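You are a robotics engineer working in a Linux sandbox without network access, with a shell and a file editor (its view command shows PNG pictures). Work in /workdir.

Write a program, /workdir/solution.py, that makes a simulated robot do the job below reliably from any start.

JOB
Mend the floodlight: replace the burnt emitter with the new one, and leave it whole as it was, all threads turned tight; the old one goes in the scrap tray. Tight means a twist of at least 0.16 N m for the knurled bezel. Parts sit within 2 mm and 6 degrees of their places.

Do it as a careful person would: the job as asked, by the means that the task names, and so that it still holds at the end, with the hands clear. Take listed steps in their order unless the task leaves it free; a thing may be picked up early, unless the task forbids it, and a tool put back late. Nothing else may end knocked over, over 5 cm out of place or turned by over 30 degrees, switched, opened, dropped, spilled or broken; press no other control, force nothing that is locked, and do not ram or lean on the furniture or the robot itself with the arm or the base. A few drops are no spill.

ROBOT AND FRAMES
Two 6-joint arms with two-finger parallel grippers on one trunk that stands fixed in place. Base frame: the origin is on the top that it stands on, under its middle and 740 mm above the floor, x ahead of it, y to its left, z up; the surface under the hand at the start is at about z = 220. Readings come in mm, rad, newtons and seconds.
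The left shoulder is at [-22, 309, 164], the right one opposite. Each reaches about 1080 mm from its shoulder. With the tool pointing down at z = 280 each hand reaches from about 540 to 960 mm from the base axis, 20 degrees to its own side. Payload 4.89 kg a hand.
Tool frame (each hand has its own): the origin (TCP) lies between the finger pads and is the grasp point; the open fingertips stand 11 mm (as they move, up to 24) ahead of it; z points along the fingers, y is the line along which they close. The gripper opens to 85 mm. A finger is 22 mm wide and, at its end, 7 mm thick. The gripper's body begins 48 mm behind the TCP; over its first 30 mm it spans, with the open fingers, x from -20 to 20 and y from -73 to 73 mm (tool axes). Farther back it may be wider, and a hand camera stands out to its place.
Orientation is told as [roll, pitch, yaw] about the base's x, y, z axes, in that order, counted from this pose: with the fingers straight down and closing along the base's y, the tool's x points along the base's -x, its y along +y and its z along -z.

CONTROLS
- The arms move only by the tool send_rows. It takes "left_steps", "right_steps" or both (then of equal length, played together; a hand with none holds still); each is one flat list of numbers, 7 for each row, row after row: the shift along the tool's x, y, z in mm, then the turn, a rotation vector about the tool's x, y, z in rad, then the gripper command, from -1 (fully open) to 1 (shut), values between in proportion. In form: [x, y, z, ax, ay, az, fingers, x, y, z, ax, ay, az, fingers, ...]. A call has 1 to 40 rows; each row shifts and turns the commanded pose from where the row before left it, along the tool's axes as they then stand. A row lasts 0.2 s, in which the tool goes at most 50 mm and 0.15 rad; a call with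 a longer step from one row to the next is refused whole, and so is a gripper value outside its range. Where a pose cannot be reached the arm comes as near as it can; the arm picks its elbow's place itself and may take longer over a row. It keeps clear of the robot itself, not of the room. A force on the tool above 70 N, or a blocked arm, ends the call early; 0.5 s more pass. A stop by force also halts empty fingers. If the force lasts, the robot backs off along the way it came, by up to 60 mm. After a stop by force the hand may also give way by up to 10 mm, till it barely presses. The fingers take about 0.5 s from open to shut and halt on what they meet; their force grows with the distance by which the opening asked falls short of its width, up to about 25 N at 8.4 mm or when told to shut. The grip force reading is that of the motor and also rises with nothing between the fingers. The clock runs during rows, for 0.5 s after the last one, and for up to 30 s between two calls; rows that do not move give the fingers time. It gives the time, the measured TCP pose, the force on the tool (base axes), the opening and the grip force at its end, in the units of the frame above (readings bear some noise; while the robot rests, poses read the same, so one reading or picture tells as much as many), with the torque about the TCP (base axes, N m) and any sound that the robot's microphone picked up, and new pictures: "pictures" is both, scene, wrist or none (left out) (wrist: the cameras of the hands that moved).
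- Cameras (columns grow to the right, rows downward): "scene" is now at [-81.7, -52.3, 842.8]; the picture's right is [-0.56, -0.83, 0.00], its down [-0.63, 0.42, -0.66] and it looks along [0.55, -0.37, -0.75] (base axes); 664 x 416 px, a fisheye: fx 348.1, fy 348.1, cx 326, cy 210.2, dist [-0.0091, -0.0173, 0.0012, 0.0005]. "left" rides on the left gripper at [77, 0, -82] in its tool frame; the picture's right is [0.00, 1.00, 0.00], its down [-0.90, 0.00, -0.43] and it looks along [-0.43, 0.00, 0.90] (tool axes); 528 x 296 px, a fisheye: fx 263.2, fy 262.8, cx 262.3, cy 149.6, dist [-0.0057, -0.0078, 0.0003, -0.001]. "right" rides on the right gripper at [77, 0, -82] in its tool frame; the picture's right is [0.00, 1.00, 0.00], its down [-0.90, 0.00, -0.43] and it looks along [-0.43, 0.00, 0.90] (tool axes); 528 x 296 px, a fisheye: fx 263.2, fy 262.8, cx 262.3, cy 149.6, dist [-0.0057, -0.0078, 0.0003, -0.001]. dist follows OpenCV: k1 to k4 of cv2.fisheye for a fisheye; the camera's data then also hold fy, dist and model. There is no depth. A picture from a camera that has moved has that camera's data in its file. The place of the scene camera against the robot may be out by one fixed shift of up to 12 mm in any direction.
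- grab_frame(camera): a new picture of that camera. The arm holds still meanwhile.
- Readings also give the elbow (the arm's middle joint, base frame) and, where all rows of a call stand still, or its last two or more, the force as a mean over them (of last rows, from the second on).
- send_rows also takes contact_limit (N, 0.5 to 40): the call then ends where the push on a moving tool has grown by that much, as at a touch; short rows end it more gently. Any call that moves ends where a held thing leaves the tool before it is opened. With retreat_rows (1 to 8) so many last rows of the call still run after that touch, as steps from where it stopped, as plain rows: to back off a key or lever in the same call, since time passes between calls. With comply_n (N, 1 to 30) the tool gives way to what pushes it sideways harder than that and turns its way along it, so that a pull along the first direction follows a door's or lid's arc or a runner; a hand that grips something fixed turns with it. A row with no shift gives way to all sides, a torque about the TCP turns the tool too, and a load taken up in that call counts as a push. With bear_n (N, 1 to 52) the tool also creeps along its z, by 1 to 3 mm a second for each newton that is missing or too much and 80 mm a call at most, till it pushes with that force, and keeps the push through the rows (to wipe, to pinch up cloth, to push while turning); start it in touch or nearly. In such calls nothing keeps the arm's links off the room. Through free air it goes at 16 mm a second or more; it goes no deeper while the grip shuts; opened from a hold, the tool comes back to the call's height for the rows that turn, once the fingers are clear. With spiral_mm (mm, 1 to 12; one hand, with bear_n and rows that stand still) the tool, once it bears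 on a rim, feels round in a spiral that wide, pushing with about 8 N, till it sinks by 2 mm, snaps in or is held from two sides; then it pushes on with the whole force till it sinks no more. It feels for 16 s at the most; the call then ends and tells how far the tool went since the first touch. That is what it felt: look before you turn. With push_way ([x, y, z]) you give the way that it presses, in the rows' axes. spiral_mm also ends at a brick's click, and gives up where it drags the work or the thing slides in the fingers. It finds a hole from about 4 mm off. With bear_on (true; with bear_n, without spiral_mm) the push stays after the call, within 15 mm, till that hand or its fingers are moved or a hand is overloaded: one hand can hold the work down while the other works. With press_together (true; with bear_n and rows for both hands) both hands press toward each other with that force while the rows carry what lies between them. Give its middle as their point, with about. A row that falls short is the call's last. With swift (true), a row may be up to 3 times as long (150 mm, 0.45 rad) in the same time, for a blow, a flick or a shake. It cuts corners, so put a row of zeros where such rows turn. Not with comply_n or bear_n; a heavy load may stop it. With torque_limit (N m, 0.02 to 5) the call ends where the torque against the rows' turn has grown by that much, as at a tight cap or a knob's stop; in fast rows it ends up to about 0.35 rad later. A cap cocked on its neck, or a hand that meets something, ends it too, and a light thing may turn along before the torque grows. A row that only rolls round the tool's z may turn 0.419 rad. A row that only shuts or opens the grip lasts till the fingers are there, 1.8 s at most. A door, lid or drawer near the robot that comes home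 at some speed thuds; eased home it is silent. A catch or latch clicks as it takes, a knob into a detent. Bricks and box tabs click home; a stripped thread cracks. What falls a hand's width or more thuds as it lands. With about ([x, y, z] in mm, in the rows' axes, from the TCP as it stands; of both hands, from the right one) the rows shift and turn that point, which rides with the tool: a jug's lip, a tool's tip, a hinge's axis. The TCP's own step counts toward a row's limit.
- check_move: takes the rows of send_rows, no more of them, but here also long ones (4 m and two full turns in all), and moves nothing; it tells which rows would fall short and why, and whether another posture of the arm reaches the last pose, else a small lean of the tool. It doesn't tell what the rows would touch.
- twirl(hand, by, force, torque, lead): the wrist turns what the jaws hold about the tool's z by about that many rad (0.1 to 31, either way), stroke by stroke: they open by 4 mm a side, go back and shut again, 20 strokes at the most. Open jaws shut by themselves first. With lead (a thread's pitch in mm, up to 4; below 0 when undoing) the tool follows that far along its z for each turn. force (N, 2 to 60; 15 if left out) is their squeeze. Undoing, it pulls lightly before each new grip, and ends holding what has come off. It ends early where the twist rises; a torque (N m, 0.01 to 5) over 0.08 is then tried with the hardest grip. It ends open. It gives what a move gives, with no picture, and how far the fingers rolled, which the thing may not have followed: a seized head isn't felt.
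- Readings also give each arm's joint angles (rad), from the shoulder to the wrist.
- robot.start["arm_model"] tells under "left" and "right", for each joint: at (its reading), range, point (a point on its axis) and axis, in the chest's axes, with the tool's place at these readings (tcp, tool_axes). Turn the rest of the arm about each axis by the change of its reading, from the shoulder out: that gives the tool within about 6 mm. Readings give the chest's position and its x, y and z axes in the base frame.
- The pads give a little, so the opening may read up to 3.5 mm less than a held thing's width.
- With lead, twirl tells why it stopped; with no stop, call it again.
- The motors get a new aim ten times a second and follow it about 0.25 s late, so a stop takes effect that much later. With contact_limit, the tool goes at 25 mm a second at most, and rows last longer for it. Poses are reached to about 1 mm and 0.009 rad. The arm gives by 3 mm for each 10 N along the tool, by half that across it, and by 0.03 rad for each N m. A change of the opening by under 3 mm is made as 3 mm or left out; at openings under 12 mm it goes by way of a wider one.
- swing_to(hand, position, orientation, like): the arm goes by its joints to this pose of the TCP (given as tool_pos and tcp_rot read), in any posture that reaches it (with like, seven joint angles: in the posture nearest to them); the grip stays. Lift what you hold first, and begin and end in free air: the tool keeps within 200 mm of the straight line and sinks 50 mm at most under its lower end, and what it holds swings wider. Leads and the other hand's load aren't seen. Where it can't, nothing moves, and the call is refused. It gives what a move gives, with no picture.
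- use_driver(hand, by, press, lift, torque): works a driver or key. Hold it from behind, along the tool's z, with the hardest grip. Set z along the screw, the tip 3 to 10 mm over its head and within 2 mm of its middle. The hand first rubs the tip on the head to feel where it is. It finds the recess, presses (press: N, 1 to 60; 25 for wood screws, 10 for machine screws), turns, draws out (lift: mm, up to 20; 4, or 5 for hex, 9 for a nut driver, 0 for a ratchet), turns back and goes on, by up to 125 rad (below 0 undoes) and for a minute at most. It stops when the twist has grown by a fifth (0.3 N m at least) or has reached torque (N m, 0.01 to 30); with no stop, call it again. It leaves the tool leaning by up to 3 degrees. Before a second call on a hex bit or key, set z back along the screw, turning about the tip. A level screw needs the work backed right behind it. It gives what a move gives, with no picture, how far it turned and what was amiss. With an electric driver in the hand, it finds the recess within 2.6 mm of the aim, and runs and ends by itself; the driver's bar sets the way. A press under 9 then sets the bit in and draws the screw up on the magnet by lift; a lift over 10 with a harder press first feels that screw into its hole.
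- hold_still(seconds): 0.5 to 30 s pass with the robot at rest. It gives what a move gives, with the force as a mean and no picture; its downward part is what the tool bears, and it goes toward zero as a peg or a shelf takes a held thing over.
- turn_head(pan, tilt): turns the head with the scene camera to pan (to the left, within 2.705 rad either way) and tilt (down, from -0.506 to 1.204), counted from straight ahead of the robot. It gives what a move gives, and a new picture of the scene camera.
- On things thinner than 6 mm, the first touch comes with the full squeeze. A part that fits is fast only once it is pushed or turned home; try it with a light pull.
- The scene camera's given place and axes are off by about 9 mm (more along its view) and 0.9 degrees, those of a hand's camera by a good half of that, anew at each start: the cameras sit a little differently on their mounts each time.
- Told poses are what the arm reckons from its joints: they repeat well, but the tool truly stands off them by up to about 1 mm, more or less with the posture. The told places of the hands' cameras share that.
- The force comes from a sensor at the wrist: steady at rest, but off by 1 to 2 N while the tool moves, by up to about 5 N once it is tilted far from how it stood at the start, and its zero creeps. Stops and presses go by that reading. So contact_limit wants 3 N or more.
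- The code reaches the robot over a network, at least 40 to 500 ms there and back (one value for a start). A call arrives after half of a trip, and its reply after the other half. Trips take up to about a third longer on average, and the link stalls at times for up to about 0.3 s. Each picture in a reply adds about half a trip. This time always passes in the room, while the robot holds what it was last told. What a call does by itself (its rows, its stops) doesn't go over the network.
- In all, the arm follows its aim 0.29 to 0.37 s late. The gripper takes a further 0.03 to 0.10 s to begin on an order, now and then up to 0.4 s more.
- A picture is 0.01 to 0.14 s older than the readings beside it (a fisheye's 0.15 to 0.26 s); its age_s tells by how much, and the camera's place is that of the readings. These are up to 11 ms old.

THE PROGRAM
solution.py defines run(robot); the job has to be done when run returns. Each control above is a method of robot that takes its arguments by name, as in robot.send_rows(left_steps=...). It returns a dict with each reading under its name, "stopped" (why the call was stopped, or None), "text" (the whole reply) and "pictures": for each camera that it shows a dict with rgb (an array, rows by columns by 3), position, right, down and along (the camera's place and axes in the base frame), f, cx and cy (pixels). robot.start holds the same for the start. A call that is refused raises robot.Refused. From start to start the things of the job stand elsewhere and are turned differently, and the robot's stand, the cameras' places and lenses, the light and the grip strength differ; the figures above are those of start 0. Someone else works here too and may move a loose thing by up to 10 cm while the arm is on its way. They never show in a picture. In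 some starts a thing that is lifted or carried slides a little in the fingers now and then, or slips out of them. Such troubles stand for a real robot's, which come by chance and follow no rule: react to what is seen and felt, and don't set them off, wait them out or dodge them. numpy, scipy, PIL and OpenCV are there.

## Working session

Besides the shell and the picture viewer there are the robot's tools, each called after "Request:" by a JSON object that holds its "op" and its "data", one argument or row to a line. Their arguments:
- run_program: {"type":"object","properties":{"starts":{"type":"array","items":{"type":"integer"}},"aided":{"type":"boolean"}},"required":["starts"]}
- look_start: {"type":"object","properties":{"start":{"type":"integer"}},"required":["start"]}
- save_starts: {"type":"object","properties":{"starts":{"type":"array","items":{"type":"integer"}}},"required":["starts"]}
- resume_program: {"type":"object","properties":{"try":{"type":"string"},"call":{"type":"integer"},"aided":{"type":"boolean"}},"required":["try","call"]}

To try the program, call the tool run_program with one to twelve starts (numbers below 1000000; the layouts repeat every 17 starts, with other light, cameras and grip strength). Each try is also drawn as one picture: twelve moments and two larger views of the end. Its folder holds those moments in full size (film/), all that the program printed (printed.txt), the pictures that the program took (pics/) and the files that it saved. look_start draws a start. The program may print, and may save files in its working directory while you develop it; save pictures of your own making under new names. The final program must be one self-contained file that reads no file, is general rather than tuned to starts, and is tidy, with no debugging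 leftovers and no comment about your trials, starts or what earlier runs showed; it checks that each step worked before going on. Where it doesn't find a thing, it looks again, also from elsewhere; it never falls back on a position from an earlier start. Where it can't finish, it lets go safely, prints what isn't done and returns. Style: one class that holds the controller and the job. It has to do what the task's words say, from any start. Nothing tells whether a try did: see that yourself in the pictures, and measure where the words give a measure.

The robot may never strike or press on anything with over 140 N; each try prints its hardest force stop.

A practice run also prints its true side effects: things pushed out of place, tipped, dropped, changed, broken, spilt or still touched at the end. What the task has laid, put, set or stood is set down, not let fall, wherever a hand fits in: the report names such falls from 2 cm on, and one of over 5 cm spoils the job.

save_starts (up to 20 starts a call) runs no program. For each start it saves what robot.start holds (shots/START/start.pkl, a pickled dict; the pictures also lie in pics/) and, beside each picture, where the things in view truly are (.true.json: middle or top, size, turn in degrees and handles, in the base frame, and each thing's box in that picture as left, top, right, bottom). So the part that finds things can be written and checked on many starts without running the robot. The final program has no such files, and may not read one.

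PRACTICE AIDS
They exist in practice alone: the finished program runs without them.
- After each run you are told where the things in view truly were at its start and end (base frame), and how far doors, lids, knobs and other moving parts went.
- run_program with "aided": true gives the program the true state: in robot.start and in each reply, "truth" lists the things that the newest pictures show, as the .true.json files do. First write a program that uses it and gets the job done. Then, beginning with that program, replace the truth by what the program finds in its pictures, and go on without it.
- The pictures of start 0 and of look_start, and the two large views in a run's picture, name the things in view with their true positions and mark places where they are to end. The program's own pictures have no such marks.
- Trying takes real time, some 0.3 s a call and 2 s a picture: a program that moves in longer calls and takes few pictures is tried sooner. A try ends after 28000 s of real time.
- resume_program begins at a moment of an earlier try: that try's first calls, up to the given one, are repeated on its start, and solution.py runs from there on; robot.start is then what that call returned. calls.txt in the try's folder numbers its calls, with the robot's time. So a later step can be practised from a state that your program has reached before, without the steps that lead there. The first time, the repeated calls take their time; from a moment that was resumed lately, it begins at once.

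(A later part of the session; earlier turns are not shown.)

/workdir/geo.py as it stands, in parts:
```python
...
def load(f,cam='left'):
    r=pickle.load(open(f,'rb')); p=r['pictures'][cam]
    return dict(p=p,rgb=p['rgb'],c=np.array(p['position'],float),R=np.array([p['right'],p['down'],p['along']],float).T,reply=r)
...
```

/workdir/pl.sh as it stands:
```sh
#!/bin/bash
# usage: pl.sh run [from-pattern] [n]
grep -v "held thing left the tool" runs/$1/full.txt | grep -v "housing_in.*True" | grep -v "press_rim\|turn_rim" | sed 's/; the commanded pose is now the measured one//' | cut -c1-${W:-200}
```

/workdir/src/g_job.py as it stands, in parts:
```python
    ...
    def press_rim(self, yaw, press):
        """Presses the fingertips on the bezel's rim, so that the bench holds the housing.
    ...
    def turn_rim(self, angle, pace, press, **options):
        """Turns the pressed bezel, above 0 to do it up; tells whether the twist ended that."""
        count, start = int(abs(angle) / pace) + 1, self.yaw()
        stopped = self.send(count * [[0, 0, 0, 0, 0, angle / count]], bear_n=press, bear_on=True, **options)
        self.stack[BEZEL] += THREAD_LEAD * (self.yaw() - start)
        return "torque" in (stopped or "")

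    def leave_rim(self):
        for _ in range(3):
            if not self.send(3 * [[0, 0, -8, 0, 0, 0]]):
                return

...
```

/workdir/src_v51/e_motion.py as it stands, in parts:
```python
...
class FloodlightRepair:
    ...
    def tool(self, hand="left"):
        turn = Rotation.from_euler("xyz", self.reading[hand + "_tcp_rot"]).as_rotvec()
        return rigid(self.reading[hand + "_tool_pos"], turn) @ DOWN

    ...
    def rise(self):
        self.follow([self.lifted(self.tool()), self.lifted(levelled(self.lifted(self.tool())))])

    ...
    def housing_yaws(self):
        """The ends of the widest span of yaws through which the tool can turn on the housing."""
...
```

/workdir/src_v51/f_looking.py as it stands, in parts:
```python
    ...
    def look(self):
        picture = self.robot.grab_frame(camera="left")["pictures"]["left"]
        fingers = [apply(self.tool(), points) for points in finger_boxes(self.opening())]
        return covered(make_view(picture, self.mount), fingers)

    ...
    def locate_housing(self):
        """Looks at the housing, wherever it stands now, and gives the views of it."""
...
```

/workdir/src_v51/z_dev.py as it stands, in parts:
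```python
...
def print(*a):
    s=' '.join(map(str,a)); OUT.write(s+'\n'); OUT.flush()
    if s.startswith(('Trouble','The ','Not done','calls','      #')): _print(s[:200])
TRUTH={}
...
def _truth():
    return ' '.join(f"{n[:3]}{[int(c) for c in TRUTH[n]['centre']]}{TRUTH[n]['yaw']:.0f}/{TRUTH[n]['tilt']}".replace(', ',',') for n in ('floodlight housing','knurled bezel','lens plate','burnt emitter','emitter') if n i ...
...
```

Request:
{"op": "run_program", "data": {
  "starts": [23,29,25,26,27,28],
  "aided": true
}}

```text
start 23: the program ran to its end; ended at 885 s after 541 calls; force stops 0; side effects: none; picture: runs/054_start23/film.png
truly, at the start (base frame, mm): floodlight housing middle [168.0, -324.0, 39.0], turned -80.0 degrees; emitter middle [115.0, -169.0, 8.0], turned -126.0 degrees; lens plate middle [168.0, -324.0, 78.0], turned -80.0 degrees; knurled bezel middle [168.0, -324.0, 72.0], turned -80.0 degrees; burnt emitter middle [168.0, -324.0, 77.0], turned -80.0 degrees; flood scrap top [286.0, -308.0, 4.0], turned -89.0 degrees; scrap tray middle [286.0, -308.0, 14.0], turned -89.0 degrees; leaflet middle [477.0, -180.0, 133.0], turned -88.0 degrees; ribbed block middle [248.0, -30.0, 8.0], turned -90.0 degrees; leaflet middle [487.0, 290.0, 133.0], turned -90.0 degrees; ribbed block middle [138.0, -30.0, 8.0], turned -90.0 degrees
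truly, at the end (base frame, mm): floodlight housing middle [171.0, -328.0, 39.0], turned -80.0 degrees; emitter middle [171.0, -328.0, 76.0], turned -80.0 degrees; lens plate middle [171.0, -328.0, 77.0], turned -80.0 degrees; knurled bezel middle [171.0, -328.0, 71.0], turned 88.0 degrees; burnt emitter middle [289.0, -309.0, 12.0], turned -79.0 degrees; flood scrap top [286.0, -308.0, 4.0], turned -89.0 degrees; scrap tray middle [286.0, -308.0, 14.0], turned -89.0 degrees; white keypad middle [28.0, -105.0, 8.0], turned -89.0 degrees; leaflet middle [477.0, -180.0, 133.0], turned -88.0 degrees; ribbed block middle [138.0, -30.0, 8.0], turned -90.0 degrees; ribbed block middle [248.0, -30.0, 8.0], turned -90.0 degrees
The bezel took 0.30 N m.
The floodlight is mended.
calls 541 checks 105 pics 87 flo[170,-328,39]-79/0 knu[170,-328,71]93/0 len[170,-327,77]-79/0 bur[289,-309,12]-79/0 emi[170,-327,76]-79/0

start 29: the program ran to its end; ended at 715 s after 411 calls; force stops 0; side effects: none; picture: runs/054_start29/film.png
truly, at the start (base frame, mm): floodlight housing middle [167.0, -182.0, 39.0], turned -168.0 degrees; emitter middle [146.0, -68.0, 13.0], turned -57.0 degrees; lens plate middle [167.0, -182.0, 78.0], turned -168.0 degrees; knurled bezel middle [167.0, -182.0, 72.0], turned -168.0 degrees; burnt emitter middle [167.0, -182.0, 77.0], turned -168.0 degrees; flood scrap top [251.0, -368.0, 4.0], turned -90.0 degrees; leaflet middle [475.0, -175.0, 133.0], turned -88.0 degrees; ribbed block middle [248.0, -30.0, 8.0], turned -90.0 degrees; scrap tray middle [251.0, -368.0, 14.0], turned -90.0 degrees; ribbed block middle [131.0, -23.0, 8.0], turned -101.0 degrees; leaflet middle [487.0, 290.0, 133.0], turned -90.0 degrees;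 top tool cabinet drawer middle [251.0, -900.0, 132.0], slid to 0.0 (shut 0.0, open 375.0)
truly, at the end (base frame, mm): floodlight housing middle [169.0, -184.0, 39.0], turned -170.0 degrees; emitter middle [170.0, -184.0, 76.0], turned -170.0 degrees; lens plate middle [170.0, -184.0, 77.0], turned -171.0 degrees; knurled bezel middle [169.0, -184.0, 71.0], turned 108.0 degrees; burnt emitter middle [253.0, -366.0, 12.0], turned 171.0 degrees; flood scrap top [251.0, -368.0, 4.0], turned -90.0 degrees; white keypad middle [28.0, -105.0, 8.0], turned -89.0 degrees; ribbed block middle [131.0, -23.0, 8.0], turned -101.0 degrees; ribbed block middle [248.0, -30.0, 8.0], turned -90.0 degrees; scrap tray middle [251.0, -368.0, 14.0], turned -90.0 degrees; leaflet middle [475.0, -175.0, 133.0], turned -88.0 degrees
truly, parts that move: top tool cabinet drawer slides from 0 (shut) to 375 (open) mm: 0 at the start, 0 to 0 on the way, 0 at the end
Trouble: the new emitter has been moved.
The bezel took 0.39 N m.
The floodlight is mended.
calls 411 checks 87 pics 77 flo[169,-182,39]-168/0 knu[169,-182,71]111/0 len[169,-183,77]-168/0 bur[253,-366,12]171/0 emi[169,-183,76]-168/0

start 25: the program ran to its end; ended at 649 s after 394 calls; force stops 0; side effects: none; picture: runs/054_start25/film.png
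truly, at the start (base frame, mm): floodlight housing middle [160.0, -125.0, 39.0], turned -43.0 degrees; emitter middle [83.0, -286.0, 8.0], turned -108.0 degrees; lens plate middle [160.0, -125.0, 78.0], turned -43.0 degrees; knurled bezel middle [160.0, -125.0, 72.0], turned -43.0 degrees; burnt emitter middle [160.0, -125.0, 77.0], turned -43.0 degrees; flood scrap top [236.0, -298.0, 4.0], turned -114.0 degrees; leaflet middle [460.0, -276.0, 133.0], turned -90.0 degrees; ribbed block middle [248.0, -30.0, 8.0], turned -90.0 degrees; ribbed block middle [138.0, -30.0, 8.0], turned -90.0 degrees; leaflet middle [487.0, 290.0, 133.0], turned -90.0 degrees; scrap tray middle [236.0, -298.0, 14.0], turned -114.0 degrees; top tool cabinet drawer middle [251.0, -900.0, 132.0], slid to 0.0 (shut 0.0, open 375.0)
truly, at the end (base frame, mm): floodlight housing middle [158.0, -124.0, 39.0], turned -43.0 degrees; emitter middle [157.0, -124.0, 76.0], turned -44.0 degrees; lens plate middle [157.0, -124.0, 77.0], turned -44.0 degrees; knurled bezel middle [158.0, -124.0, 71.0], turned -133.0 degrees; burnt emitter middle [237.0, -298.0, 12.0], turned -42.0 degrees; flood scrap top [236.0, -298.0, 4.0], turned -114.0 degrees; ribbed block middle [137.0, -30.0, 8.0], turned -90.0 degrees; white keypad middle [28.0, -105.0, 8.0], turned -89.0 degrees; ribbed block middle [248.0, -30.0, 8.0], turned -90.0 degrees; scrap tray middle [236.0, -298.0, 14.0], turned -114.0 degrees; leaflet middle [460.0, -276.0, 133.0], turned -90.0 degrees
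truly, parts that move: top tool cabinet drawer slides from 0 (shut) to 375 (open) mm: 0 at the start, 0 to 0 on the way, 0 at the end
      #158 256s stopped in row 11 (left hand): the held thing left the tool; the commanded pose is now the measured one None [] [186. -40. 122.]
Trouble: the lens plate slipped out of the fingers.
The bezel took 0.32 N m.
The floodlight is mended.
calls 394 checks 81 pics 71 flo[158,-123,39]-43/0 knu[158,-123,71]-132/0 len[157,-124,77]-44/0 bur[237,-298,12]-42/0 emi[157,-124,76]-43/0

start 26: the program ran to its end; ended at 712 s after 404 calls; force stops 0; side effects: none; picture: runs/054_start26/film.png
truly, at the start (base frame, mm): floodlight housing middle [183.0, -237.0, 39.0], turned -126.0 degrees; emitter middle [179.0, 52.0, 8.0], turned 89.0 degrees; lens plate middle [183.0, -237.0, 78.0], turned -126.0 degrees; knurled bezel middle [183.0, -237.0, 72.0], turned -126.0 degrees; burnt emitter middle [183.0, -237.0, 77.0], turned -126.0 degrees; flood scrap top [251.0, -425.0, 4.0], turned -101.0 degrees; leaflet middle [482.0, -228.0, 133.0], turned -90.0 degrees; ribbed block middle [248.0, -30.0, 8.0], turned -90.0 degrees; ribbed block middle [145.0, 1.0, 8.0], turned -96.0 degrees; leaflet middle [487.0, 290.0, 133.0], turned -90.0 degrees
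truly, at the end (base frame, mm): floodlight housing middle [183.0, -235.0, 39.0], turned -127.0 degrees; emitter middle [182.0, -236.0, 77.0], turned -128.0 degrees; lens plate middle [182.0, -235.0, 78.0], turned -127.0 degrees; knurled bezel middle [183.0, -235.0, 72.0], turned -110.0 degrees; burnt emitter middle [252.0, -425.0, 12.0], turned -127.0 degrees; flood scrap top [251.0, -425.0, 4.0], turned -101.0 degrees; white keypad middle [28.0, -105.0, 8.0], turned -89.0 degrees; scrap tray middle [251.0, -425.0, 14.0], turned -101.0 degrees; ribbed block middle [248.0, -30.0, 8.0], turned -90.0 degrees; ribbed block middle [145.0, 1.0, 8.0], turned -96.0 degrees; leaflet middle [482.0, -228.0, 133.0], turned -90.0 degrees
truly, parts that move: brown mailer right inner wall turns from 90 (shut) to 0 (open) degrees: 0 at the start, 0 to 0 on the way, 0 at the end; brown mailer right wall top turns from 90 (shut) to 0 (open) degrees: 0 at the start, 0 to 0 on the way, 0 at the end; brown mailer right back ear turns from 90 (shut) to 0 (open) degrees: 0 at the start, 0 to 0 on the way, 0 at the end
The bezel took 0.32 N m.
The floodlight is mended.
calls 404 checks 78 pics 74 flo[183,-235,39]-127/0 knu[183,-235,72]-104/0 len[182,-235,78]-127/0 bur[252,-425,12]-127/0 emi[182,-235,77]-128/0

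start 27: the program ran to its end; ended at 675 s after 383 calls; force stops 0; side effects: none; picture: runs/054_start27/film.png
truly, at the start (base frame, mm): floodlight housing middle [224.0, -222.0, 39.0], turned -148.0 degrees; emitter middle [195.0, -117.0, 8.0], turned 40.0 degrees; lens plate middle [224.0, -222.0, 78.0], turned -148.0 degrees; knurled bezel middle [224.0, -222.0, 72.0], turned -148.0 degrees; burnt emitter middle [224.0, -222.0, 77.0], turned -148.0 degrees; flood scrap top [231.0, -397.0, 4.0], turned -83.0 degrees; leaflet middle [463.0, -211.0, 133.0], turned -89.0 degrees; ribbed block middle [248.0, -30.0, 8.0], turned -90.0 degrees; leaflet middle [487.0, 290.0, 133.0], turned -90.0 degrees
truly, at the end (base frame, mm): floodlight housing middle [222.0, -220.0, 39.0], turned -150.0 degrees; emitter middle [222.0, -221.0, 76.0], turned -150.0 degrees; lens plate middle [222.0, -221.0, 77.0], turned -150.0 degrees; knurled bezel middle [222.0, -220.0, 71.0], turned 148.0 degrees; burnt emitter middle [232.0, -397.0, 12.0], turned -140.0 degrees; flood scrap top [231.0, -397.0, 4.0], turned -83.0 degrees; leaflet middle [463.0, -211.0, 133.0], turned -89.0 degrees; scrap tray middle [231.0, -397.0, 14.0], turned -83.0 degrees; ribbed block middle [248.0, -30.0, 8.0], turned -90.0 degrees; ribbed block middle [138.0, -30.0, 8.0], turned -90.0 degrees; white keypad middle [28.0, -105.0, 8.0], turned -89.0 degrees
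The bezel took 0.39 N m.
The floodlight is mended.
calls 383 checks 79 pics 69 flo[222,-220,39]-150/0 knu[222,-220,71]149/0 len[222,-221,77]-150/0 bur[232,-397,12]-140/0 emi[222,-221,76]-150/0

start 28: the program ran to its end; ended at 790 s after 435 calls; force stops 0; side effects: none; picture: runs/054_start28/film.png
truly, at the start (base frame, mm): floodlight housing middle [186.0, -135.0, 39.0], turned -92.0 degrees; emitter middle [156.0, -301.0, 8.0], turned 16.0 degrees; lens plate middle [186.0, -135.0, 78.0], turned -92.0 degrees; knurled bezel middle [186.0, -135.0, 72.0], turned -92.0 degrees; burnt emitter middle [186.0, -135.0, 77.0], turned -92.0 degrees; flood scrap top [280.0, -317.0, 4.0], turned -74.0 degrees; leaflet middle [471.0, -198.0, 133.0], turned -87.0 degrees; ribbed block middle [248.0, -30.0, 8.0], turned -90.0 degrees; leaflet middle [487.0, 290.0, 133.0], turned -90.0 degrees; ribbed block middle [138.0, -30.0, 8.0], turned -90.0 degrees; scrap tray middle [280.0, -317.0, 14.0], turned -74.0 degrees; top tool cabinet drawer middle [251.0, -900.0, 132.0], slid to 0.0 (shut 0.0, open 375.0)
truly, at the end (base frame, mm): floodlight housing middle [182.0, -135.0, 39.0], turned -94.0 degrees; emitter middle [182.0, -135.0, 77.0], turned -95.0 degrees; lens plate middle [183.0, -135.0, 78.0], turned -95.0 degrees; knurled bezel middle [182.0, -135.0, 71.0], turned -153.0 degrees; burnt emitter middle [282.0, -316.0, 12.0], turned -93.0 degrees; flood scrap top [280.0, -317.0, 4.0], turned -74.0 degrees; ribbed block middle [138.0, -30.0, 8.0], turned -90.0 degrees; ribbed block middle [248.0, -30.0, 8.0], turned -90.0 degrees; white keypad middle [28.0, -105.0, 8.0], turned -89.0 degrees; scrap tray middle [280.0, -317.0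, 14.0], turned -74.0 degrees; leaflet middle [471.0, -198.0, 133.0], turned -87.0 degrees
truly, parts that move: top tool cabinet drawer slides from 0 (shut) to 375 (open) mm: 0 at the start, 0 to 0 on the way, 0 at the end; brown mailer right inner wall turns from 90 (shut) to 0 (open) degrees: 0 at the start, 0 to 0 on the way, 0 at the end; brown mailer right outer wall turns from 90 (shut) to 0 (open) degrees: -0 at the start, -0 to -0 on the way, -0 at the end; brown mailer right back ear turns from 90 (shut) to 0 (open) degrees: 0 at the start, 0 to 0 on the way, 0 at the end; brown mailer right lid wing turns from 90 (shut) to 0 (open) degrees: 0 at the start, 0 to 0 on the way, 0 at the end; brown mailer right wall top turns from 90 (shut) to 0 (open) degrees: 0 at the start, 0 to 0 on the way, 0 at the end
Trouble: the fingertips missed the bezel's rim.
Trouble: the arm was stopped (stopped in row 2 (left hand): the held thing left the tool; the commanded pose is now the measured one).
The bezel took 0.35 N m.
The floodlight is mended.
calls 435 checks 96 pics 76 flo[182,-135,39]-94/0 knu[182,-135,71]-152/0 len[183,-135,78]-94/0 bur[282,-316,12]-93/0 emi[182,-135,77]-95/0
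```

```bash
cd /workdir; for r in 054_start26 054_start25 054_start23 049_start16; do echo $r; sed -n '/seat(bezel) ->/,$p' runs/$r/full.txt | grep "press_rim\|turn_rim\|#[0-9]* [0-9]*s stop" | tail -9 | cut -c1-150; python3 - $r <<'E'
import pickle,sys
L=pickle.load(open(f'runs/{sys.argv[1]}/log.pkl','rb'))
o=[]
for i,e in enumerate(L):
    t={x['name']:x for x in e['truth']}
    if 'press_rim' in e['tag'] and 'knurled bezel' in t: o.append(f"{i+1}:{(t['knurled bezel']['yaw']-t['floodlight housing']['yaw']+180)%360-180:.0f}/{t['knurled bezel']['centre'][2]:.0f}")
print(*o)
E
done; W=200 ./pl.sh 054_start28 | grep -B5 -A3 Trouble; grep -B4 "Trouble" runs/054_start28/full.txt | cut -c1-200
```

```text
054_start26
#373 p71 637s turn_rim(4.90, 0.15, 28) -> False [ 182.7 -235.1  111.7] F[-2.2, 1.0, 28.0] T0.06 w45.5 rise 2.09 yaw -3.69
#381 p72 655s press_rim(1.20, 28) -> 0.01 [ 183.5 -234.6  111.8] F[0.1, 6.1, 27.0] T0.02 w45.2
#382 p72 664s turn_rim(4.90, 0.15, 28) -> False [ 182.8 -235.3  110.4] F[-0.2, 0.3, 26.9] T0.07 w45.5 rise 1.19 yaw -3.70
#390 p73 682s press_rim(1.20, 28) -> 0.03 [ 182.9 -234.4  110.4] F[-1.0, 6.3, 27.4] T0.01 w45.2
#391 p73 688s turn_rim(4.90, 0.15, 28) -> True [ 183.  -235.1  110.3] F[0.4, -0.9, 2.4] T-0.01 w42.5 rise 0.01 yaw -2.79
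#398 p74 704s press_rim(1.20, 28) -> 0.00 [ 183.5 -234.   109.4] F[-0.1, 6.1, 28.2] T0.02 w46.0
#399 p74 705s turn_rim(0.05, 0.03, 28) -> False [ 183.8 -234.2  109.4] F[0.4, 6.4, 29.1] T0.07 w46.0 rise -0.05 yaw 1.16
#400 p74 707s turn_rim(0.04, 0.03, 28) -> False [ 183.6 -234.3  109.5] F[-0.1, 6.4, 26.3] T-0.03 w45.5 rise -0.06 yaw 1.11
#401 p74 708s turn_rim(0.05, 0.03, 28) -> False [ 183.4 -234.7  109.5] F[-2.0, 2.7, 25.9] T0.32 w45.5 rise -0.07 yaw 1.07
17:0/72 18:46/72 19:-34/73 20:-113/74 21:168/75 70:15/76 71:95/75 72:173/74 73:-107/73 74:23/72
054_start25
#355 p67 559s turn_rim(4.90, 0.15, 28) -> False [ 161.4 -123.2  110.6] F[0.3, -3.7, 26.3] T0.07 w47.1 rise 2.39 yaw -3.70
#363 p68 576s press_rim(1.20, 28) -> 0.01 [ 158.8 -126.   111.3] F[-0.1, 6.5, 28.7] T-0.03 w45.6
#364 p68 585s turn_rim(4.90, 0.15, 28) -> False [ 161.1 -122.2  109.9] F[2.1, -0.7, 29.7] T0.04 w46.8 rise 1.19 yaw -3.70
#373 p69 604s press_rim(1.20, 28) -> 0.02 [ 158.2 -125.6  110.1] F[-1.6, 4.5, 26.2] T0.04 w45.6
#374 p69 615s turn_rim(4.90, 0.15, 28) -> False [ 160.9 -121.7  108.5] F[1.0, -3.7, 26.5] T0.04 w47.1 rise -0.01 yaw -3.70
#382 p70 632s press_rim(1.20, 28) -> 0.02 [ 157.4 -125.1  108.8] F[-0.4, 5.8, 26.7] T-0.03 w45.6
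#383 p70 634s turn_rim(4.90, 0.15, 28) -> True [ 156.2 -125.8  109.4] F[-2.2, 0.5, 3.4] T-0.05 w43.1 rise -0.35 yaw 0.31
#390 p71 644s press_rim(1.20, 28) -> 0.02 [ 157.9 -125.6  108.7] F[-0.4, 5.7, 28.6] T-0.11 w45.9
#391 p71 645s turn_rim(0.05, 0.03, 28) -> False [ 158.  -126.4  108.7] F[-1.9, 2.3, 28.1] T0.34 w45.6 rise -0.25 yaw 1.16
17:0/72 18:45/72 19:-35/73 20:-117/74 21:165/75 66:8/76 67:88/75 68:166/74 69:-114/73 70:-33/71 71:-89/71
054_start23
#517 p85 845s press_rim(-1.60, 28) -> 0.01 [ 171.5 -329.1  110.4] F[-0.4, 6.8, 29.2] T-0.02 w44.5
#518 p85 848s turn_rim(1.75, 0.15, 28) -> False [ 167.8 -329.6  109.9] F[-4.1, 2.3, 27.5] T0.05 w44.8 rise -0.06 yaw -3.35
#526 p86 861s press_rim(-1.60, 28) -> 0.01 [ 171.7 -329.2  109.9] F[-0.1, 9.2, 27.4] T-0.01 w44.5
#527 p86 864s turn_rim(1.75, 0.15, 28) -> True [ 169.  -330.1  110. ] F[-1.0, 0.5, 1.7] T-0.03 w42.8 rise -0.42 yaw -2.76
#534 p87 876s press_rim(-1.60, 28) -> 0.00 [ 170.5 -329.5  109.5] F[-2.0, 8.2, 28.1] T-0.03 w44.5
#535 p87 877s turn_rim(0.05, 0.03, 28) -> False [ 170.6 -329.7  109.5] F[-1.6, 7.8, 28.6] T0.15 w44.5 rise -0.55 yaw -1.64
#536 p87 878s turn_rim(0.02, 0.03, 28) -> False [ 171.  -330.   109.5] F[-1.0, 7.9, 28.1] T0.2 w44.5 rise -0.56 yaw -1.67
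#537 p87 879s turn_rim(0.02, 0.03, 28) -> False [ 171.3 -330.2  109.5] F[-2.0, 4.8, 26.2] T0.2 w44.5 rise -0.56 yaw -1.68
#538 p87 880s turn_rim(0.02, 0.03, 28) -> False [ 171.4 -330.4  109.4] F[-1.9, 5.3, 27.9] T0.3 w44.5 rise -0.56 yaw -1.70
17:0/72 18:45/72 19:146/72 20:-114/73 21:-14/73 22:86/73 23:-173/74 24:-74/74 25:27/75 26:127/75 27:-133/75 28:-32/76 75:-96/76 76:164/76 77:63/75 78:-37/75 79:-138/74 80:123/74 81:22/74 82:-78/73 83:-178/73 84:82/72 85:-18/72 86:-119/71 87:172/71
049_start16
#406 p83 659s turn_rim(4.90, 0.15, 28) -> False [ 187.7 -181.5  112.5] F[-6.1, 4.7, 26.9] T0.03 w44.4 rise 3.89 yaw -3.71
#414 p84 677s press_rim(1.20, 28) -> 0.03 [ 190.2 -182.1  112.3] F[-1.5, 6.4, 28.1] T-0.02 w44.0
#415 p84 685s turn_rim(4.90, 0.15, 28) -> False [ 189.4 -182.7  111. ] F[-3.5, 4.2, 26.4] T0.04 w43.5 rise 2.59 yaw -3.70
#423 p85 703s press_rim(1.20, 28) -> 0.04 [ 191.8 -182.8  111.3] F[-2.0, 7.0, 28.4] T0.03 w44.4
#424 p85 710s turn_rim(4.90, 0.15, 28) -> False [ 190.5 -182.6  110.8] F[-0.6, 0.6, -0.5] T0.02 w42.8 rise 1.70 yaw -3.23
#431 p86 726s press_rim(1.20, 28) -> 0.02 [ 193.2 -183.1  110.4] F[-0.2, 6.1, 28.4] T0.0 w44.0
#432 p86 733s turn_rim(4.90, 0.15, 28) -> True [ 191.7 -184.1  109.8] F[0.0, 1.1, 3.2] T-0.01 w42.0 rise 0.76 yaw -3.41
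#439 p87 750s press_rim(1.20, 28) -> 0.02 [ 196.  -184.9  109.1] F[-0.4, 6.7, 27.9] T0.01 w43.5
#440 p87 751s turn_rim(0.05, 0.03, 28) -> False [ 196.1 -185.9  109.3] F[-1.7, 1.9, 27.0] T0.44 w43.5 rise 0.55 yaw 1.17
17:0/72 18:46/72 19:-142/72 20:41/73 21:155/74 22:71/75 23:-12/76 83:4/76 84:83/75 85:164/74 86:-95/73 87:3/72
#11 p3 24s survey(False) -> [3] 
#29 p9 45s find_floodlight() -> None <[ 183.4 -133.8   -0. ] y-92.2 t0.0> mount [-2.1  0.2 -2.4] [0.2 0.2 0.2]
#38 p12 64s survey(False) -> [3] 
#44 p14 84s locate(new emitter) -> <[ 153.8 -300.1    0.8] y16.4 t0.5> flo[186,-135,39]-92/0 knu[186,-135,72]-92/0 len[186,-135,78]-92/0 bur[186,-135,77]-92/0 emi[156,-301,8]16/0
#99 unscrew() !! the fingertips missed the bezel's rim | 
Trouble: the fingertips missed the bezel's rim.
#126 p24 236s unscrew() -> None 
#133 p26 244s locate(bezel) -> <[ 184.1 -135.1   60.2] y-91.1 t0.2> flo[186,-136,39]-91/0 knu[186,-136,76]-79/0 len[186,-136,78]-91/0 bur[187,-136,77]-91/0 emi[156,-301,8]16/0
#141 p27 256s close_on(bezel, <[ 184.1 -135.1   60.2] y-91.1 t0.2>, 60) -> None [ 184.  -135.1   88.8] F[1.0, 0.3, 2.5] T-0.02 w58.8
#91 p19 159s turn_rim(-4.90, 0.26, 28) -> False [ 187.1 -133.6  111.1] F[-2.0, 3.1, 28.4] T-0.07 w45.9 rise 2.43 yaw 1.20
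#96 p20 171s housing_in([1], 6) -> True <[ 183.7 -134.5    0. ] y-91.4 t0.0>
#99 press_rim(-3.70, 28) !! the fingertips missed the bezel's rim | 
#99 unscrew() !! the fingertips missed the bezel's rim | 
Trouble: the fingertips missed the bezel's rim.
#100 unscrew() !! the arm was stopped (stopped in row 2 (left hand): the held thing left the tool; the commanded pose is now the measured one) | 
Trouble: the arm was stopped (stopped in row 2 (left hand): the held thing left the tool; the commanded pose is now the measured one).
```

```bash
cd /workdir; cat > exp.py <<'E'
def experiment(j):
    j.locate_housing()
    low,high=j.housing_yaws()
    z=j.press_rim(-1.5,50); o=[]
    for k in range(30):
        j.turn_rim(-0.02,0.025,50); o.append(f"{j.reading['left_wrist_torque'][2]-z:.2f}")
    _print('back',*o); j.leave_rim(); j.locate_housing(); _print(_truth())
    z=j.press_rim(-0.5,50); o=[]
    for k in range(30):
        j.turn_rim(0.03,0.035,50); t=j.reading['left_wrist_torque'][2]-z; o.append(f"{t:.2f}")
        if t>0.5: break
    _print('fore',*o); j.leave_rim(); j.locate_housing(); _print(_truth())
E
python3 mkx.py 054_start26 74; tail -3 runs/054_start26/calls.txt
```

```text
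call 395 _run_code/tighten/press_rim ['housing', 'new emitter', 'bezel', 'lens plate', 'burnt emitter'] {'new emitter': 69.5, 'lens plate': 72.5, 'bezel': np.float64(56.00769329437369)} None 42.5
402 709.1 s send_rows
403 710.5 s send_rows
404 712.3 s send_rows
```

Request:
{"op": "resume_program", "data": {
  "try": "054_start26",
  "call": 404,
  "aided": true
}}

```text
start 26: the program ran to its end; ended at 842 s after 115 calls; force stops 0; side effects: none; picture: runs/055_start26/film.png
truly, at the start (base frame, mm): floodlight housing middle [183.0, -237.0, 39.0], turned -126.0 degrees; emitter middle [179.0, 52.0, 8.0], turned 89.0 degrees; lens plate middle [183.0, -237.0, 78.0], turned -126.0 degrees; knurled bezel middle [183.0, -237.0, 72.0], turned -126.0 degrees; burnt emitter middle [183.0, -237.0, 77.0], turned -126.0 degrees; flood scrap top [251.0, -425.0, 4.0], turned -101.0 degrees; leaflet middle [482.0, -228.0, 133.0], turned -90.0 degrees; ribbed block middle [248.0, -30.0, 8.0], turned -90.0 degrees; ribbed block middle [145.0, 1.0, 8.0], turned -96.0 degrees; leaflet middle [487.0, 290.0, 133.0], turned -90.0 degrees
truly, at the end (base frame, mm): floodlight housing middle [184.0, -239.0, 39.0], turned -126.0 degrees; emitter middle [184.0, -240.0, 77.0], turned -127.0 degrees; lens plate middle [184.0, -239.0, 78.0], turned -126.0 degrees; knurled bezel middle [184.0, -239.0, 71.0], turned -129.0 degrees; burnt emitter middle [252.0, -425.0, 12.0], turned -127.0 degrees; flood scrap top [251.0, -425.0, 4.0], turned -101.0 degrees; scrap tray middle [251.0, -425.0, 14.0], turned -101.0 degrees; white keypad middle [28.0, -105.0, 8.0], turned -89.0 degrees; ribbed block middle [248.0, -30.0, 8.0], turned -90.0 degrees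; ribbed block middle [145.0, 1.0, 8.0], turned -96.0 degrees; leaflet middle [482.0, -228.0, 133.0], turned -90.0 degrees
truly, parts that move: brown mailer right inner wall turns from 90 (shut) to 0 (open) degrees: 0 at the start, 0 to 0 on the way, 0 at the end; brown mailer right wall top turns from 90 (shut) to 0 (open) degrees: 0 at the start, 0 to 0 on the way, 0 at the end; brown mailer right outer wall turns from 90 (shut) to 0 (open) degrees: -0 at the start, -0 to -0 on the way, -0 at the end; brown mailer right back ear turns from 90 (shut) to 0 (open) degrees: 0 at the start, 0 to 0 on the way, 0 at the end
back -0.27 -0.10 -0.11 0.00 -0.09 -0.13 -0.31 -0.31 -0.26 -0.28 -0.25 -0.24 -0.09 -0.09 -0.08 -0.09 -0.18 0.00 -0.12 -0.08 -0.07 -0.05 -0.09 -0.07 -0.10 -0.09 -0.11 -0.01 -0.10 -0.10
flo[183,-237,39]-126/0 knu[183,-237,72]-78/0 len[183,-237,78]-126/0 bur[252,-425,12]-127/0 emi[183,-237,77]-127/0
fore 0.01 0.04 0.04 0.00 0.03 0.04 0.01 -0.03 0.01 -0.05 0.03 0.00 0.02 0.02 -0.04 0.02 0.01 -0.03 0.03 0.03 0.04 0.05 0.03 0.02 0.00 0.04 0.01 0.00 0.03 0.02
flo[184,-239,39]-126/0 knu[184,-239,71]-129/0 len[184,-239,78]-126/0 bur[252,-425,12]-127/0 emi[184,-240,77]-127/0
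```

```bash
cd /workdir; cat > exp.py <<'E'
def rel():
    return (TRUTH['knurled bezel']['yaw']-TRUTH['floodlight housing']['yaw']+180)%360-180
def sweep(j,step,n,press,stop=0.45,yaw=None):
    z=j.press_rim(yaw if yaw is not None else (0.8 if step>0 else -3),press); o=[]; r0=rel()
    for k in range(n):
        j.turn_rim(step,0.05,press); t=j.reading['left_wrist_torque'][2]-z; o.append(f"{100*t:.0f}")
        if abs(t)>stop: break
    zz=j.tool()[2,3]
    j.leave_rim(); j.rise(); j.look()
    _print('sweep',step,press,'from',r0,'to',rel(),f'z{zz:.1f}',*o); _print(_truth())
def experiment(j):
    j.locate_housing()
    sweep(j,0.04,40,50,0.6)
    sweep(j,0.04,40,50,0.6)
    sweep(j,-0.04,70,50,1)
    sweep(j,0.04,80,50,0.6)
E
python3 mkx.py 054_start26 74
```

```text
call 395 _run_code/tighten/press_rim ['housing', 'new emitter', 'bezel', 'lens plate', 'burnt emitter'] {'new emitter': 69.5, 'lens plate': 72.5, 'bezel': np.float64(56.00769329437369)} None 42.5
```

Request:
{"op": "resume_program", "data": {
  "try": "054_start26",
  "call": 404,
  "aided": true
}}

```text
start 26: the program crashed; ended at 771 s after 44 calls; force stops 0; side effects: flood lenses is still touched; flood bezel is still touched; picture: runs/056_start26/film.png
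truly, at the start (base frame, mm): floodlight housing middle [183.0, -237.0, 39.0], turned -126.0 degrees; emitter middle [179.0, 52.0, 8.0], turned 89.0 degrees; lens plate middle [183.0, -237.0, 78.0], turned -126.0 degrees; knurled bezel middle [183.0, -237.0, 72.0], turned -126.0 degrees; burnt emitter middle [183.0, -237.0, 77.0], turned -126.0 degrees; flood scrap top [251.0, -425.0, 4.0], turned -101.0 degrees; leaflet middle [482.0, -228.0, 133.0], turned -90.0 degrees; ribbed block middle [248.0, -30.0, 8.0], turned -90.0 degrees; ribbed block middle [145.0, 1.0, 8.0], turned -96.0 degrees; leaflet middle [487.0, 290.0, 133.0], turned -90.0 degrees
truly, at the end (base frame, mm): floodlight housing middle [186.0, -238.0, 39.0], turned -132.0 degrees; emitter middle [186.0, -239.0, 76.0], turned -132.0 degrees; lens plate middle [186.0, -239.0, 77.0], turned -132.0 degrees; knurled bezel middle [186.0, -238.0, 72.0], turned -121.0 degrees; burnt emitter middle [252.0, -425.0, 12.0], turned -127.0 degrees; flood scrap top [251.0, -425.0, 4.0], turned -101.0 degrees; white keypad middle [28.0, -105.0, 8.0], turned -89.0 degrees; scrap tray middle [251.0, -425.0, 14.0], turned -101.0 degrees; ribbed block middle [248.0, -30.0, 8.0], turned -90.0 degrees; ribbed block middle [145.0, 1.0, 8.0], turned -96.0 degrees; leaflet middle [482.0, -228.0, 133.0], turned -90.0 degrees
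sweep 0.04 50 from 17.0 to 11.0 z107.6 -5 -2 23 45 58 61
flo[183,-236,39]-128/0 knu[183,-236,72]-117/0 len[183,-236,78]-128/0 bur[252,-425,12]-127/0 emi[183,-236,77]-128/0
Traceback (most recent call last):
  File "solution.py", line 1454, in run
    try: experiment(j)
         ~~~~~~~~~~^^^
  File "solution.py", line 1469, in experiment
    sweep(j,0.04,40,50,0.6)
    ~~~~~^^^^^^^^^^^^^^^^^^
  File "solution.py", line 1464, in sweep
    j.leave_rim(); j.rise(); j.look()
                   ~~~~~~^^
  File "solution.py", line 734, in rise
    self.follow([self.lifted(self.tool()), self.lifted(levelled(self.lifted(self.tool())))])
    ~~~~~~~~~~~^^^^^^^^^^^^^^^^^^^^^^^^^^^^^^^^^^^^^^^^^^^^^^^^^^^^^^^^^^^^^^^^^^^^^^^^^^^^^
  File "solution.py", line 704, in follow
    raise RuntimeError(f"the arm was stopped ({stopped})")
RuntimeError: the arm was stopped (stopped in row 4 (left hand): the held thing left the tool; the commanded pose is now the measured one)
```

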